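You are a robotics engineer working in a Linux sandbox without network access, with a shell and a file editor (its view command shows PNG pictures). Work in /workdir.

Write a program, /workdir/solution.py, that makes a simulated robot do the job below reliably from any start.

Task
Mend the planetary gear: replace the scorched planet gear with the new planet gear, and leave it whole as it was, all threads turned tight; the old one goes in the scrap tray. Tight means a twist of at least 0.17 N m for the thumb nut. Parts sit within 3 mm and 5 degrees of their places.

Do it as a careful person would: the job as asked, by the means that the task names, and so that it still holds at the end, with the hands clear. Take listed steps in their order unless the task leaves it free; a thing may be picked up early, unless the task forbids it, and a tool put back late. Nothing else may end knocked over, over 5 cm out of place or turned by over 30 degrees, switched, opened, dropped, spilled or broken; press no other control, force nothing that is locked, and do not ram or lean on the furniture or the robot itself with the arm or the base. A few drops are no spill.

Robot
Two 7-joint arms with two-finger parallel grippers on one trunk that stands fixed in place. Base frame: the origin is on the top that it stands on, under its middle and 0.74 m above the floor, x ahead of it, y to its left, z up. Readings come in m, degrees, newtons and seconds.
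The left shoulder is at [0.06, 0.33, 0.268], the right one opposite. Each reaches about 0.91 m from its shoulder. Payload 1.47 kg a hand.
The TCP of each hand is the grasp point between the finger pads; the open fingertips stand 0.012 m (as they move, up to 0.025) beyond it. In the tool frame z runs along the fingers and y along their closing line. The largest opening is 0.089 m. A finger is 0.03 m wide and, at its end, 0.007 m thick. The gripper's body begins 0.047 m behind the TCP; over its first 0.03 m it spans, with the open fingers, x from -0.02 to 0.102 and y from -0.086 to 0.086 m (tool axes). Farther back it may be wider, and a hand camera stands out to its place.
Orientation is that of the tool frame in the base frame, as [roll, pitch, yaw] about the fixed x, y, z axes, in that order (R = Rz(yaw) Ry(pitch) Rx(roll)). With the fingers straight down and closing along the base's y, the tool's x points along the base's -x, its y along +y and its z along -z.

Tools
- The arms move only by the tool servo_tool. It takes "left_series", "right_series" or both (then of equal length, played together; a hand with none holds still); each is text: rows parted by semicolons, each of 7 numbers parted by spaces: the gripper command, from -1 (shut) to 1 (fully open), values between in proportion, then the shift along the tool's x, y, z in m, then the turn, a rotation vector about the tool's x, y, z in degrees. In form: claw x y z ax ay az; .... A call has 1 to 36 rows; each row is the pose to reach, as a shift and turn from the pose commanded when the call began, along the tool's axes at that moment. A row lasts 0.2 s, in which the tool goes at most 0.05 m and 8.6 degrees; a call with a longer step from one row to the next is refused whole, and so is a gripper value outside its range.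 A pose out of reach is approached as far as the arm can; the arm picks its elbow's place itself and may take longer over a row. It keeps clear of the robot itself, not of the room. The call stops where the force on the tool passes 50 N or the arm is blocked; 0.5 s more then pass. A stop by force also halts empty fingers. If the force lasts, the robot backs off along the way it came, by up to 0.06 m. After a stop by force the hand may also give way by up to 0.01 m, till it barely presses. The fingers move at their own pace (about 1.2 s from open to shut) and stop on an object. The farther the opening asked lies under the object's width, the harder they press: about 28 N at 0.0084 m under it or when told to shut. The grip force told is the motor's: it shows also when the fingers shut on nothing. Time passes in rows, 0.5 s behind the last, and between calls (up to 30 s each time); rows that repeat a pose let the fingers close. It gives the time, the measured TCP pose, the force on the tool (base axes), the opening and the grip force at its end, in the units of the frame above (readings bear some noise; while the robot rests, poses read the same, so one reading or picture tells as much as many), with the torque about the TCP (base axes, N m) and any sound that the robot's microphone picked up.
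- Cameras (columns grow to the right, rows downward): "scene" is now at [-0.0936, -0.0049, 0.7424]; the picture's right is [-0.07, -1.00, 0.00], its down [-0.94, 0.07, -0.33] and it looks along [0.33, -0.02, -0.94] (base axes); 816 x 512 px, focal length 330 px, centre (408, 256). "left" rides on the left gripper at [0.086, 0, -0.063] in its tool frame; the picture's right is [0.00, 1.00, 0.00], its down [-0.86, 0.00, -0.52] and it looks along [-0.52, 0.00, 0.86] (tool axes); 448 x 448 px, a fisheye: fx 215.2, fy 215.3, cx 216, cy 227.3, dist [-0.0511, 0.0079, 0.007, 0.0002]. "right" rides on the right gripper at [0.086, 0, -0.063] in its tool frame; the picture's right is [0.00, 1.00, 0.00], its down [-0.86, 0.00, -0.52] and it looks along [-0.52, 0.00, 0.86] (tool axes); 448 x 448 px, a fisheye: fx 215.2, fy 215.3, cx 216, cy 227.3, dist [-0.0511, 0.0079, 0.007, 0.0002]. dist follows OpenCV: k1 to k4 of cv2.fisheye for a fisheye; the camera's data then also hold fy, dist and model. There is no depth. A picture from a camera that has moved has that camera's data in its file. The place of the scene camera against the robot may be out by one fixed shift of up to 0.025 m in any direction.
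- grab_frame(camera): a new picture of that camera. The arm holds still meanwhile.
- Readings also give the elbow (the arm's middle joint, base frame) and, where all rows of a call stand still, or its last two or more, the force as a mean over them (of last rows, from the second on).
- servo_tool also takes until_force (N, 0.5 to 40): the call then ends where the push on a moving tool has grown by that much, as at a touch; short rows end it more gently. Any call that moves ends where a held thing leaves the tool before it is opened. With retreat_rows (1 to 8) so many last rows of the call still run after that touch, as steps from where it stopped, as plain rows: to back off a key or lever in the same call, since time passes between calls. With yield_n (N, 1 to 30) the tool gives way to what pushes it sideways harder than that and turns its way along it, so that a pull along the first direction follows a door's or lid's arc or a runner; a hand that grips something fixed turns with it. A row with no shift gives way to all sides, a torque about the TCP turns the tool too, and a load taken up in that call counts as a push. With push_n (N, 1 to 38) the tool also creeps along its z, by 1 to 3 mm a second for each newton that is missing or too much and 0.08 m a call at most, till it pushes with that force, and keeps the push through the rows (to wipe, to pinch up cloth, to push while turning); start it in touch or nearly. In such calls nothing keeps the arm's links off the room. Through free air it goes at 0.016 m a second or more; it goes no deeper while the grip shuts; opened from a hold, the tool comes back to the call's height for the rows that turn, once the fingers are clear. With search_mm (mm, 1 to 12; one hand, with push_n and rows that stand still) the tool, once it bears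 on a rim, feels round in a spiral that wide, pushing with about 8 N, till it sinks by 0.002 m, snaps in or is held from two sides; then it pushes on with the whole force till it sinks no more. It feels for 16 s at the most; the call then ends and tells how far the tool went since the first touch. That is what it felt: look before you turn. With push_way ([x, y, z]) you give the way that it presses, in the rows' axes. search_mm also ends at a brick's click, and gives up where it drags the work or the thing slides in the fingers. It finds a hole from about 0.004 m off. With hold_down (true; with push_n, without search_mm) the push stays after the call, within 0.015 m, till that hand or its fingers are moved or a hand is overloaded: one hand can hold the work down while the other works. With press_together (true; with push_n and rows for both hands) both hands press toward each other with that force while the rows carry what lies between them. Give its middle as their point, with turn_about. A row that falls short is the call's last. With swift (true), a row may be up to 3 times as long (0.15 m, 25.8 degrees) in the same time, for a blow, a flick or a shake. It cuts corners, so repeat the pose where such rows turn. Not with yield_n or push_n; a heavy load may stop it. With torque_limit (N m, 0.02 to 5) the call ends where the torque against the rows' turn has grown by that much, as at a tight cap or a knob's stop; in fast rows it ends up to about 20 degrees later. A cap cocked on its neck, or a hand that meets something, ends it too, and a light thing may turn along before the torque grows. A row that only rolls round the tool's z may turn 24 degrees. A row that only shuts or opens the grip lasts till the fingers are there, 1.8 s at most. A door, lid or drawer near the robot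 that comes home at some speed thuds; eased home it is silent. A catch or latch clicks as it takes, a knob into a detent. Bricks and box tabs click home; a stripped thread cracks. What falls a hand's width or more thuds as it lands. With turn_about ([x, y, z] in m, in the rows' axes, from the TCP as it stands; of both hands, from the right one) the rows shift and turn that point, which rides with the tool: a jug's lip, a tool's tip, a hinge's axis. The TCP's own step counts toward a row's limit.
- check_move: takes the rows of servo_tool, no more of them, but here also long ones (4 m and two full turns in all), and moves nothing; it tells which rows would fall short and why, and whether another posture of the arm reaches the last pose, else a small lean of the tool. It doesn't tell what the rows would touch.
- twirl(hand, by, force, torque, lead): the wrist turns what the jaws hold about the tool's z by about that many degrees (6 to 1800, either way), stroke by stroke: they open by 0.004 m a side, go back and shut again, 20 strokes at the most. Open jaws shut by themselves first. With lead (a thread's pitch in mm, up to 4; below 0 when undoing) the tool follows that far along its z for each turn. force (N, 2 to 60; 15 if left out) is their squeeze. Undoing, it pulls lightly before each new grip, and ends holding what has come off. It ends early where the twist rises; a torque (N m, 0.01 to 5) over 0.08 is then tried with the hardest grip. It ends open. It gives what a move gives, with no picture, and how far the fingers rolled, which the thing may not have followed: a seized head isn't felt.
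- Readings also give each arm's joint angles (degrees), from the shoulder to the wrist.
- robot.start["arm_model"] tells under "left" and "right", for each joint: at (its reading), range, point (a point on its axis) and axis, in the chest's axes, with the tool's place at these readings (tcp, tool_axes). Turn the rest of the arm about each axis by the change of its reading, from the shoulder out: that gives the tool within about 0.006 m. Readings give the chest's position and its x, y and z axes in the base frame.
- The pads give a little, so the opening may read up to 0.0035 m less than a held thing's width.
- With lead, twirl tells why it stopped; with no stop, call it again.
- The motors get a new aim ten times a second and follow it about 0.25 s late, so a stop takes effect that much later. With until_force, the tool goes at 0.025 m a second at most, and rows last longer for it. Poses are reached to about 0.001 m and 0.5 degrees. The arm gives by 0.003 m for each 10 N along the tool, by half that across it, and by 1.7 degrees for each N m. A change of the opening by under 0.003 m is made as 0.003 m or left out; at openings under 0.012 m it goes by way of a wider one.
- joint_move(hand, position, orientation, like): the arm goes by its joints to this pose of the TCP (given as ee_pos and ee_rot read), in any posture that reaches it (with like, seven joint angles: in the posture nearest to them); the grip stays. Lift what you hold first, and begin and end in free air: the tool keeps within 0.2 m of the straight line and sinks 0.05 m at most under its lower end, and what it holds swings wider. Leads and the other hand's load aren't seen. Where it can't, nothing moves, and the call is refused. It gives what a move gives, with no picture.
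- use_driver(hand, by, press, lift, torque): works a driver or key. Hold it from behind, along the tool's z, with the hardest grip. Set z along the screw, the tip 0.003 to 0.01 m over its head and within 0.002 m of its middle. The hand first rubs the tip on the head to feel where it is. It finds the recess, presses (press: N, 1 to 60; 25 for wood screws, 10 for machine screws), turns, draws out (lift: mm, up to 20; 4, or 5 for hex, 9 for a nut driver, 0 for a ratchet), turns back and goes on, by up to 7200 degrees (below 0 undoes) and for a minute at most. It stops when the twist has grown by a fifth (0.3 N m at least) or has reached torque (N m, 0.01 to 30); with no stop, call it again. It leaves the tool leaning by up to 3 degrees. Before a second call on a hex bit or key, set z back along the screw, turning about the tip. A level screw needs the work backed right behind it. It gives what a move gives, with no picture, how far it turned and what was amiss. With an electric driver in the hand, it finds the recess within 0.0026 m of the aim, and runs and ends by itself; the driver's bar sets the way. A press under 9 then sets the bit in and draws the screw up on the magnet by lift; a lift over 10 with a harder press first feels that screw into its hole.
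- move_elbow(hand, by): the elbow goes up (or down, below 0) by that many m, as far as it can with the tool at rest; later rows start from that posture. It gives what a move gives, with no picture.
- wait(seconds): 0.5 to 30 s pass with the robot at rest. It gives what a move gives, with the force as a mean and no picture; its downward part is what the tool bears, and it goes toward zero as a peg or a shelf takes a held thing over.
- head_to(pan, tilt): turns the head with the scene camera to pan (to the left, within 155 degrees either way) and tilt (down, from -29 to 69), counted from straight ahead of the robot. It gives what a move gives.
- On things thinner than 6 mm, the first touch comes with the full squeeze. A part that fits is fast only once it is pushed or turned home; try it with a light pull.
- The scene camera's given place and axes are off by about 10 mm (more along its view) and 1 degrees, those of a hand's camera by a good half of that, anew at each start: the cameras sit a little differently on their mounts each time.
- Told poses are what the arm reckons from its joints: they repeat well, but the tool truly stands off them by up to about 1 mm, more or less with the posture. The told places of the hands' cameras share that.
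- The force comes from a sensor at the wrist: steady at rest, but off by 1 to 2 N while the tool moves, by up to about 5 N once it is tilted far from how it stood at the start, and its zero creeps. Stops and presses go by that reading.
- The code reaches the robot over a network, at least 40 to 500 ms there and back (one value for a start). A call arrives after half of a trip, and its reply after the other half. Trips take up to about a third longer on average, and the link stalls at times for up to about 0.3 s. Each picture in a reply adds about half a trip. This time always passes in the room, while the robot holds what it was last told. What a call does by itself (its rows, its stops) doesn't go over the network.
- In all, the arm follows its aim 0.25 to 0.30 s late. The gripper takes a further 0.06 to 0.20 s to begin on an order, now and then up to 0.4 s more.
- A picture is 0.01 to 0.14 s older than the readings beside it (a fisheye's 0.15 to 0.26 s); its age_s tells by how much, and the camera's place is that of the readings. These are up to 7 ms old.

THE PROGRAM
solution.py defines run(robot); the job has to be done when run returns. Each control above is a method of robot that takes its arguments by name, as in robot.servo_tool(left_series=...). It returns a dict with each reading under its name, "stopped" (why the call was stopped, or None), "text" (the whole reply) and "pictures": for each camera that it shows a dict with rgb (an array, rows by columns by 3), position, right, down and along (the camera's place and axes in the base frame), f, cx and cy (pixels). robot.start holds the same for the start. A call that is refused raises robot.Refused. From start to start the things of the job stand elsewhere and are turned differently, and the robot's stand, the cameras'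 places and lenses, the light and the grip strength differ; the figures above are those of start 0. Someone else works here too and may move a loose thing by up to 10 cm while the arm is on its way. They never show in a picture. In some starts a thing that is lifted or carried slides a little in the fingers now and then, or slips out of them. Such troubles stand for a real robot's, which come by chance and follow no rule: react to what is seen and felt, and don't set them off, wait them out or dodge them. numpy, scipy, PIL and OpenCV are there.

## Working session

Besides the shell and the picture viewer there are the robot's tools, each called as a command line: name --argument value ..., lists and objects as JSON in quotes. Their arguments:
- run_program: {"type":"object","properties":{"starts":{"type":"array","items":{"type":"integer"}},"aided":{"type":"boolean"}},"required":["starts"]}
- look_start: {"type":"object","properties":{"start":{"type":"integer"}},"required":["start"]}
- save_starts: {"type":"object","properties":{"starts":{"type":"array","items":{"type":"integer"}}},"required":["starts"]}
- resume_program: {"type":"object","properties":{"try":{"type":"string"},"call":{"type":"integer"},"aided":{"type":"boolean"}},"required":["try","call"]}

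Start 0 reads:
t: 0.0
left_ee_pos: [0.3976, 0.2371, 0.2937]
left_ee_rot: [-180.0, 0.0, 180.0]
left_ft_force: [0.0, 0.0, 0.0]
left_torque: [0.0, 0.0, 0.0]
left_finger_gap: 0.0889
left_finger_force: 0.1
left_joint angles: [47.7, -28.5, -26.1, 130.0, -12.5, 76.3, -152.6]
left_elbow: [0.0111, 0.418, 0.548]
right_ee_pos: [0.3785, -0.1003, 0.2957]
right_ee_rot: [-180.0, 0.0, -180.0]
right_ft_force: [0.0, 0.0, 0.0]
right_torque: [0.0, 0.0, 0.0]
right_finger_gap: 0.0889
right_finger_force: 0.1
right_joint angles: [50.3, -17.1, -12.7, 122.9, -3.9, 73.9, -140.7]
right_elbow: [0.045, -0.3659, 0.5631]
chest position: [0.0, -0.0, 0.268]
chest axes: [[1.0, 0.0, 0.0], [0.0, 1.0, 0.0], [0.0, 0.0, 1.0]]
head pan, tilt: [-4.2, 70.7]
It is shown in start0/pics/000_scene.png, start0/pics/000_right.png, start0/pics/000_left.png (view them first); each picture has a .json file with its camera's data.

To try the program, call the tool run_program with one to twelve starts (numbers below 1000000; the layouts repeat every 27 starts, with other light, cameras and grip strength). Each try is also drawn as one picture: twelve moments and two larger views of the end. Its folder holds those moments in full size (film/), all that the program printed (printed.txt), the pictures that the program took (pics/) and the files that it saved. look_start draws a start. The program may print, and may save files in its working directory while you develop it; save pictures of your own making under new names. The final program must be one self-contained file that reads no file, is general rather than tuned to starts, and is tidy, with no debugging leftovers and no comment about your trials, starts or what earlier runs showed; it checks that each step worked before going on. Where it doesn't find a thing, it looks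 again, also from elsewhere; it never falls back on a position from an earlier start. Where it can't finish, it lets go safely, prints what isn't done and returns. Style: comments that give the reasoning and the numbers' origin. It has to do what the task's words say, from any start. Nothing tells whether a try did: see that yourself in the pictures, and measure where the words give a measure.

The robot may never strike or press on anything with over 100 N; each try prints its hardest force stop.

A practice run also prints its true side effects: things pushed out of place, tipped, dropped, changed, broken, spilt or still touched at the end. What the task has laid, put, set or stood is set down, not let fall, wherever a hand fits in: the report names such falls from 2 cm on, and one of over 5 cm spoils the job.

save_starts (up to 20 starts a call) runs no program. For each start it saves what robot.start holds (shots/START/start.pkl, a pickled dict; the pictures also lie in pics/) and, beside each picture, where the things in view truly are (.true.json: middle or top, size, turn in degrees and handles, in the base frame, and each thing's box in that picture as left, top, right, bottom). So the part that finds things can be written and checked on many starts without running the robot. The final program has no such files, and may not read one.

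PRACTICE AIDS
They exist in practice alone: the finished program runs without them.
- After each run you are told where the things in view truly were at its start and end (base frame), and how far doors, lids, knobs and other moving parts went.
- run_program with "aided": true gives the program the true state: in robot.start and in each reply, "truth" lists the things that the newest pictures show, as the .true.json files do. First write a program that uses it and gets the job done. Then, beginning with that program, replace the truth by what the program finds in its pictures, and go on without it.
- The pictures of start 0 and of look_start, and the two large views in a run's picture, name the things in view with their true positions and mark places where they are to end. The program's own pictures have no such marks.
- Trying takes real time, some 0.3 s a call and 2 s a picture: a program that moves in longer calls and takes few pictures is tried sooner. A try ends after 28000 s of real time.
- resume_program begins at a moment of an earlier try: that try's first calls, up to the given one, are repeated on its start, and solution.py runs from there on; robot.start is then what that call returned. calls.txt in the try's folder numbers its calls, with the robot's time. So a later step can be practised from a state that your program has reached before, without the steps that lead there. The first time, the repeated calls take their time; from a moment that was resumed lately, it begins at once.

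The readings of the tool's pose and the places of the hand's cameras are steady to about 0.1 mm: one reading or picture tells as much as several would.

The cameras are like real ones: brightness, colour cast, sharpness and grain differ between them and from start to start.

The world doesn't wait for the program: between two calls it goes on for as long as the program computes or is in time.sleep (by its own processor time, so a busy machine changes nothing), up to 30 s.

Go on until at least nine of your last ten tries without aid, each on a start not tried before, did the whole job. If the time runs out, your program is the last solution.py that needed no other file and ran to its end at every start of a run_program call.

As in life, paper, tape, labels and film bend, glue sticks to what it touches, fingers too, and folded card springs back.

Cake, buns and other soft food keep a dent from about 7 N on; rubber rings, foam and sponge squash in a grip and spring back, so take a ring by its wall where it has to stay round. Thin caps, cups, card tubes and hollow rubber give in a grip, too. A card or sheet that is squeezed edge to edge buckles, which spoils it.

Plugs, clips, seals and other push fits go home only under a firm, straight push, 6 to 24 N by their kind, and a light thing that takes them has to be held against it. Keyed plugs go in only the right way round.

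```bash
cd /workdir; ls -laR . | head -50; cat start0/pics/*.json; nproc; python3 -V
```

```text
.:
total 16
drwxr-xr-x  4 agent agent 4096 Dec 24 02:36 .
drwxr-xr-x 22 root  root  4096 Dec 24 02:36 ..
drwxr-xr-x  2 agent agent 4096 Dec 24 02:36 pics
drwxr-xr-x  3 agent agent 4096 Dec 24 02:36 start0

./pics:
total 8
drwxr-xr-x 2 agent agent 4096 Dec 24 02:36 .
drwxr-xr-x 4 agent agent 4096 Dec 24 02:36 ..

./start0:
total 12
drwxr-xr-x 3 agent agent 4096 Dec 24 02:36 .
drwxr-xr-x 4 agent agent 4096 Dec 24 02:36 ..
drwxr-xr-x 2 agent agent 4096 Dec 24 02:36 pics

./start0/pics:
total 1136
drwxr-xr-x 2 agent agent   4096 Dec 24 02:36 .
drwxr-xr-x 3 agent agent   4096 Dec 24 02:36 ..
-rw-r--r-- 1 agent agent    270 Jan  1  1970 000_left.json
-rw-r--r-- 1 agent agent 255311 Jan  1  1970 000_left.png
-rw-r--r-- 1 agent agent    269 Jan  1  1970 000_right.json
-rw-r--r-- 1 agent agent 251504 Jan  1  1970 000_right.png
-rw-r--r-- 1 agent agent    201 Jan  1  1970 000_scene.json
-rw-r--r-- 1 agent agent 629599 Jan  1  1970 000_scene.png
{"position": [0.3125, 0.2369, 0.3561], "right": [0.0001, 1.0, 0.0017], "down": [0.8564, -0.0009, 0.5163], "along": [0.5163, 0.0014, -0.8564], "f": 215.2, "cx": 216.0, "cy": 227.3, "fy": 215.3, "dist": [-0.0511, 0.0079, 0.007, 0.0002], "model": "fisheye", "age_s": 0.246}{"position": [0.2931, -0.0995, 0.3585], "right": [0.0011, 1.0, 0.0018], "down": [0.8564, -0.0019, 0.5162], "along": [0.5162, 0.001, -0.8564], "f": 215.2, "cx": 216.0, "cy": 227.3, "fy": 215.3, "dist": [-0.0511, 0.0079, 0.007, 0.0002], "model": "fisheye", "age_s": 0.19}{"position": [-0.0936, -0.0049, 0.7424], "right": [-0.0735, -0.9973, 0.0], "down": [-0.9412, 0.0694, -0.3305], "along": [0.3296, -0.0243, -0.9438], "f": 329.5, "cx": 408.0, "cy": 256.0, "age_s": 0.046}2
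Python 3.13.15
```

View /workdir/start0/pics/000_scene.png

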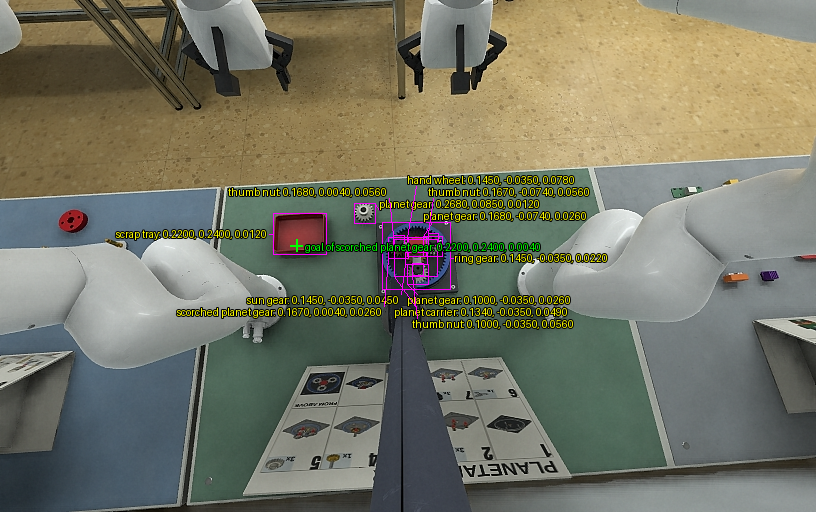

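View /workdir/start0/pics/000_right.png

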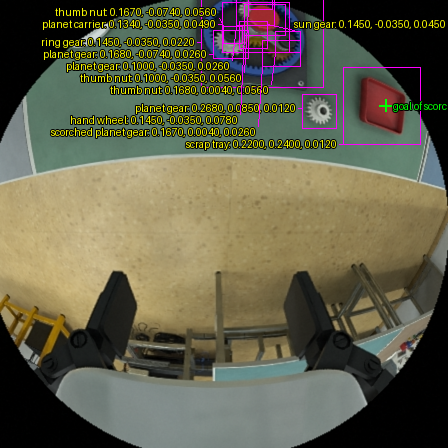

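View /workdir/start0/pics/000_left.png

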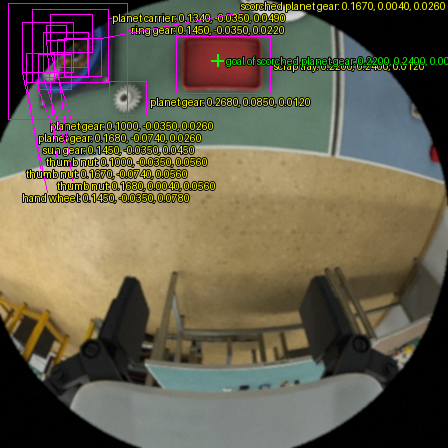

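save_starts --starts '[0,1,2,3,4,5,6,7,8,9,10,11,12,13,14,15,16,17,18,19]'

```text
shots/0: start.pkl, pics/000_scene.true.json, pics/000_right.true.json, pics/000_left.true.json
shots/1: start.pkl, pics/000_scene.true.json, pics/000_right.true.json, pics/000_left.true.json
shots/2: start.pkl, pics/000_scene.true.json, pics/000_right.true.json, pics/000_left.true.json
shots/3: start.pkl, pics/000_scene.true.json, pics/000_right.true.json, pics/000_left.true.json
shots/4: start.pkl, pics/000_scene.true.json, pics/000_right.true.json, pics/000_left.true.json
shots/5: start.pkl, pics/000_scene.true.json, pics/000_right.true.json, pics/000_left.true.json
shots/6: start.pkl, pics/000_scene.true.json, pics/000_right.true.json, pics/000_left.true.json
shots/7: start.pkl, pics/000_scene.true.json, pics/000_right.true.json, pics/000_left.true.json
shots/8: start.pkl, pics/000_scene.true.json, pics/000_right.true.json, pics/000_left.true.json
shots/9: start.pkl, pics/000_scene.true.json, pics/000_right.true.json, pics/000_left.true.json
shots/10: start.pkl, pics/000_scene.true.json, pics/000_right.true.json, pics/000_left.true.json
shots/11: start.pkl, pics/000_scene.true.json, pics/000_right.true.json, pics/000_left.true.json
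shots/12: start.pkl, pics/000_scene.true.json, pics/000_right.true.json, pics/000_left.true.json
shots/13: start.pkl, pics/000_scene.true.json, pics/000_right.true.json, pics/000_left.true.json
shots/14: start.pkl, pics/000_scene.true.json, pics/000_right.true.json, pics/000_left.true.json
shots/15: start.pkl, pics/000_scene.true.json, pics/000_right.true.json, pics/000_left.true.json
shots/16: start.pkl, pics/000_scene.true.json, pics/000_right.true.json, pics/000_left.true.json
shots/17: start.pkl, pics/000_scene.true.json, pics/000_right.true.json, pics/000_left.true.json
shots/18: start.pkl, pics/000_scene.true.json, pics/000_right.true.json, pics/000_left.true.json
shots/19: start.pkl, pics/000_scene.true.json, pics/000_right.true.json, pics/000_left.true.json
```

save_starts --starts '[20,21,22,23,24,25,26]'

```text
shots/20: start.pkl, pics/000_scene.true.json, pics/000_right.true.json, pics/000_left.true.json
shots/21: start.pkl, pics/000_scene.true.json, pics/000_right.true.json, pics/000_left.true.json
shots/22: start.pkl, pics/000_scene.true.json, pics/000_right.true.json, pics/000_left.true.json
shots/23: start.pkl, pics/000_scene.true.json, pics/000_right.true.json, pics/000_left.true.json
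shots/24: start.pkl, pics/000_scene.true.json, pics/000_right.true.json, pics/000_left.true.json
shots/25: start.pkl, pics/000_scene.true.json, pics/000_right.true.json, pics/000_left.true.json
shots/26: start.pkl, pics/000_scene.true.json, pics/000_right.true.json, pics/000_left.true.json
```

```bash
cd /workdir; ls -R shots/0; cat shots/0/pics/000_scene.true.json; python3 -c "
import pickle
s=pickle.load(open('shots/0/start.pkl','rb'))
for k,v in s.items():
    if k=='pictures':
        for c,p in v.items(): print(c,{a:(b if a!='rgb' else b.shape) for a,b in p.items()})
    else: print(k,':',v)
"
```

```text
shots/0:
pics
start.pkl

shots/0/pics:
000_left.json
000_left.png
000_left.true.json
000_right.json
000_right.png
000_right.true.json
000_scene.json
000_scene.png
000_scene.true.json
{"time_s": 0.0, "things": [{"name": "ring gear", "centre": [0.145, -0.035, 0.022], "size": [0.157, 0.158, 0.016], "yaw": -180.0, "tilt": 0, "foot_top_z": [0.014, 0.03], "box": [382, 222, 450, 289]}, {"name": "planet gear", "centre": [0.1, -0.035, 0.026], "size": [0.05, 0.049, 0.024], "yaw": -170.0, "tilt": 0, "foot_top_z": [0.014, 0.038], "box": [407, 264, 428, 284]}, {"name": "planet gear", "centre": [0.168, -0.074, 0.026], "size": [0.05, 0.049, 0.024], "yaw": -50.0, "tilt": 0, "foot_top_z": [0.014, 0.038], "box": [423, 236, 442, 256]}, {"name": "planet gear", "centre": [0.268, 0.085, 0.012], "size": [0.05, 0.049, 0.024], "yaw": 5.0, "tilt": 0, "foot_top_z": [0.0, 0.024], "box": [354, 203, 375, 223]}, {"name": "sun gear", "centre": [0.145, -0.035, 0.045], "size": [0.05, 0.049, 0.062], "yaw": -180.0, "tilt": 0, "foot_top_z": [0.014, 0.076], "box": [405, 252, 427, 264]}, {"name": "planet carrier", "centre": [0.134, -0.035, 0.049], "size": [0.1, 0.09, 0.02], "yaw": 90.0, "tilt": 0, "foot_top_z":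 [0.039, 0.059], "box": [394, 239, 437, 276]}, {"name": "thumb nut", "centre": [0.1, -0.035, 0.056], "size": [0.023, 0.023, 0.022], "yaw": 90.0, "tilt": 0, "foot_top_z": [0.045, 0.067], "box": [412, 263, 423, 275]}, {"name": "thumb nut", "centre": [0.167, -0.074, 0.056], "size": [0.023, 0.023, 0.022], "yaw": 90.0, "tilt": 0, "foot_top_z": [0.045, 0.067], "box": [428, 233, 438, 245]}, {"name": "thumb nut", "centre": [0.168, 0.004, 0.056], "size": [0.023, 0.023, 0.022], "yaw": 90.0, "tilt": 0, "foot_top_z": [0.045, 0.067], "box": [393, 235, 404, 247]}, {"name": "hand wheel", "centre": [0.145, -0.035, 0.078], "size": [0.039, 0.039, 0.027], "yaw": -180.0, "tilt": 0, "foot_top_z": [0.064, 0.091], "box": [407, 237, 426, 256]}, {"name": "scorched planet gear", "centre": [0.167, 0.004, 0.026], "size": [0.05, 0.049, 0.024], "yaw": 70.0, "tilt": 0, "foot_top_z": [0.014, 0.038], "box": [388, 237, 408, 258]}, {"name": "scrap", "top": [0.22, 0.24, 0.004], "size": [0.114, 0.089], "yaw": 90.0}, {"name": "scrap tray", "centre": [0.22, 0.24, 0.012], "size": [0.12, 0.095, 0.024], "yaw": 90.0, "tilt": 0, "foot_top_z": [0.0, 0.024], "box": [273, 213, 326, 254]}]}stopped : None
text : t: 0.0
left_ee_pos: [0.3976, 0.2371, 0.2937]
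left_ee_rot: [-180.0, 0.0, 180.0]
left_ft_force: [0.0, 0.0, 0.0]
left_torque: [0.0, 0.0, 0.0]
left_finger_gap: 0.0889
left_finger_force: 0.1
left_joint angles: [47.7, -28.5, -26.1, 130.0, -12.5, 76.3, -152.6]
left_elbow: [0.0111, 0.418, 0.548]
right_ee_pos: [0.3785, -0.1003, 0.2957]
right_ee_rot: [-180.0, 0.0, -180.0]
right_ft_force: [0.0, 0.0, 0.0]
right_torque: [0.0, 0.0, 0.0]
right_finger_gap: 0.0889
right_finger_force: 0.1
right_joint angles: [50.3, -17.1, -12.7, 122.9, -3.9, 73.9, -140.7]
right_elbow: [0.045, -0.3659, 0.5631]
chest position: [0.0, -0.0, 0.268]
chest axes: [[1.0, 0.0, 0.0], [0.0, 1.0, 0.0], [0.0, 0.0, 1.0]]
head pan, tilt: [-4.2, 70.7]
t : 0.0
left_ee_pos : [0.3976, 0.2371, 0.2937]
left_ee_rot : [-180.0, 0.0, 180.0]
left_ft_force : [0.0, 0.0, 0.0]
left_torque : [0.0, 0.0, 0.0]
left_finger_gap : 0.0889
left_finger_force : 0.1
left_joint angles : [47.7, -28.5, -26.1, 130.0, -12.5, 76.3, -152.6]
left_elbow : [0.0111, 0.418, 0.548]
right_ee_pos : [0.3785, -0.1003, 0.2957]
right_ee_rot : [-180.0, 0.0, -180.0]
right_ft_force : [0.0, 0.0, 0.0]
right_torque : [0.0, 0.0, 0.0]
right_finger_gap : 0.0889
right_finger_force : 0.1
right_joint angles : [50.3, -17.1, -12.7, 122.9, -3.9, 73.9, -140.7]
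right_elbow : [0.045, -0.3659, 0.5631]
chest position : [0.0, -0.0, 0.268]
chest axes : [[1.0, 0.0, 0.0], [0.0, 1.0, 0.0], [0.0, 0.0, 1.0]]
head pan, tilt : [-4.2, 70.7]
scene {'position': array([-0.0936, -0.0049,  0.7424]), 'right': array([-0.0735, -0.9973,  0.    ]), 'down': array([-0.9412,  0.0694, -0.3305]), 'along': array([ 0.3296, -0.0243, -0.9438]), 'f': 329.5, 'cx': 408.0, 'cy': 256.0, 'age_s': 0.046, 'rgb': (512, 816, 3)}
right {'position': array([ 0.2931, -0.0995,  0.3585]), 'right': array([0.0011, 1.    , 0.0018]), 'down': array([ 0.8564, -0.0019,  0.5162]), 'along': array([ 0.5162,  0.001 , -0.8564]), 'f': 215.2, 'cx': 216.0, 'cy': 227.3, 'fy': 215.3, 'dist': array([-0.0511,  0.0079,  0.007 ,  0.0002]), 'model': 'fisheye', 'age_s': 0.19, 'rgb': (448, 448, 3)}
left {'position': array([0.3125, 0.2369, 0.3561]), 'right': array([1.0e-04, 1.0e+00, 1.7e-03]), 'down': array([ 0.8564, -0.0009,  0.5163]), 'along': array([ 0.5163,  0.0014, -0.8564]), 'f': 215.2, 'cx': 216.0, 'cy': 227.3, 'fy': 215.3, 'dist': array([-0.0511,  0.0079,  0.007 ,  0.0002]), 'model': 'fisheye', 'age_s': 0.246, 'rgb': (448, 448, 3)}
arm_model : {'left': {'at': [47.66, -28.49, -26.12, 129.99, -12.49, 76.3, -152.61], 'range': [[-175.0, 175.0], [-116.0, 118.0], [-175.0, 175.0], [-3.0, 181.0], [-175.0, 175.0], [-95.0, 178.0], [-175.0, 175.0]], 'point': [[0.06, 0.33, 0.0], [0.06, 0.33, 0.0], [-0.0341, 0.4333, 0.2576], [0.0108, 0.4183, 0.28], [0.33, 0.272, 0.2725], [0.33, 0.272, 0.2725], [0.3976, 0.2371, 0.1755]], 'axis': [[0.0, 0.0, -1.0], [0.7392, 0.6735, 0.0], [0.3213, -0.3526, -0.8789], [0.4031, 0.8907, -0.21], [-0.863, 0.4463, 0.2366], [0.4594, 0.8882, 0.0001], [-0.0002, 0.0, 1.0]], 'slides': [False, False, False, False, False, False, False], 'tcp': [0.3976, 0.2371, 0.0257], 'tool_axes': [[-1.0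, -0.0007, -0.0002], [-0.0007, 1.0, 0.0], [0.0002, 0.0, -1.0]]}, 'right': {'at': [50.34, -17.13, -12.7, 122.88, -3.87, 73.87, -140.73], 'range': [[-175.0, 175.0], [-116.0, 118.0], [-175.0, 175.0], [-3.0, 181.0], [-175.0, 175.0], [-95.0, 178.0], [-175.0, 175.0]], 'point': [[0.06, -0.33, 0.0], [0.06, -0.33, 0.0], [0.0049, -0.3964, 0.28], [0.045, -0.3661, 0.2951], [0.3197, -0.1483, 0.2744], [0.3197, -0.1483, 0.2744], [0.3786, -0.1002, 0.1774]], 'axis': [[0.0, 0.0, 1.0], [-0.7699, 0.6382, 0.0], [-0.188, -0.2267, 0.9556], [-0.617, 0.7843, 0.0647], [0.7438, 0.6081, -0.2775], [-0.6329, 0.7742, -0.0001], [0.0004, 0.0001, -1.0]], 'slides': [False, False, False, False, False, False, False], 'tcp': [0.3787, -0.1002, 0.0276], 'tool_axes': [[-1.0, 0.0, -0.0004], [0.0, 1.0, 0.0001], [0.0004, 0.0001, -1.0]]}}
```

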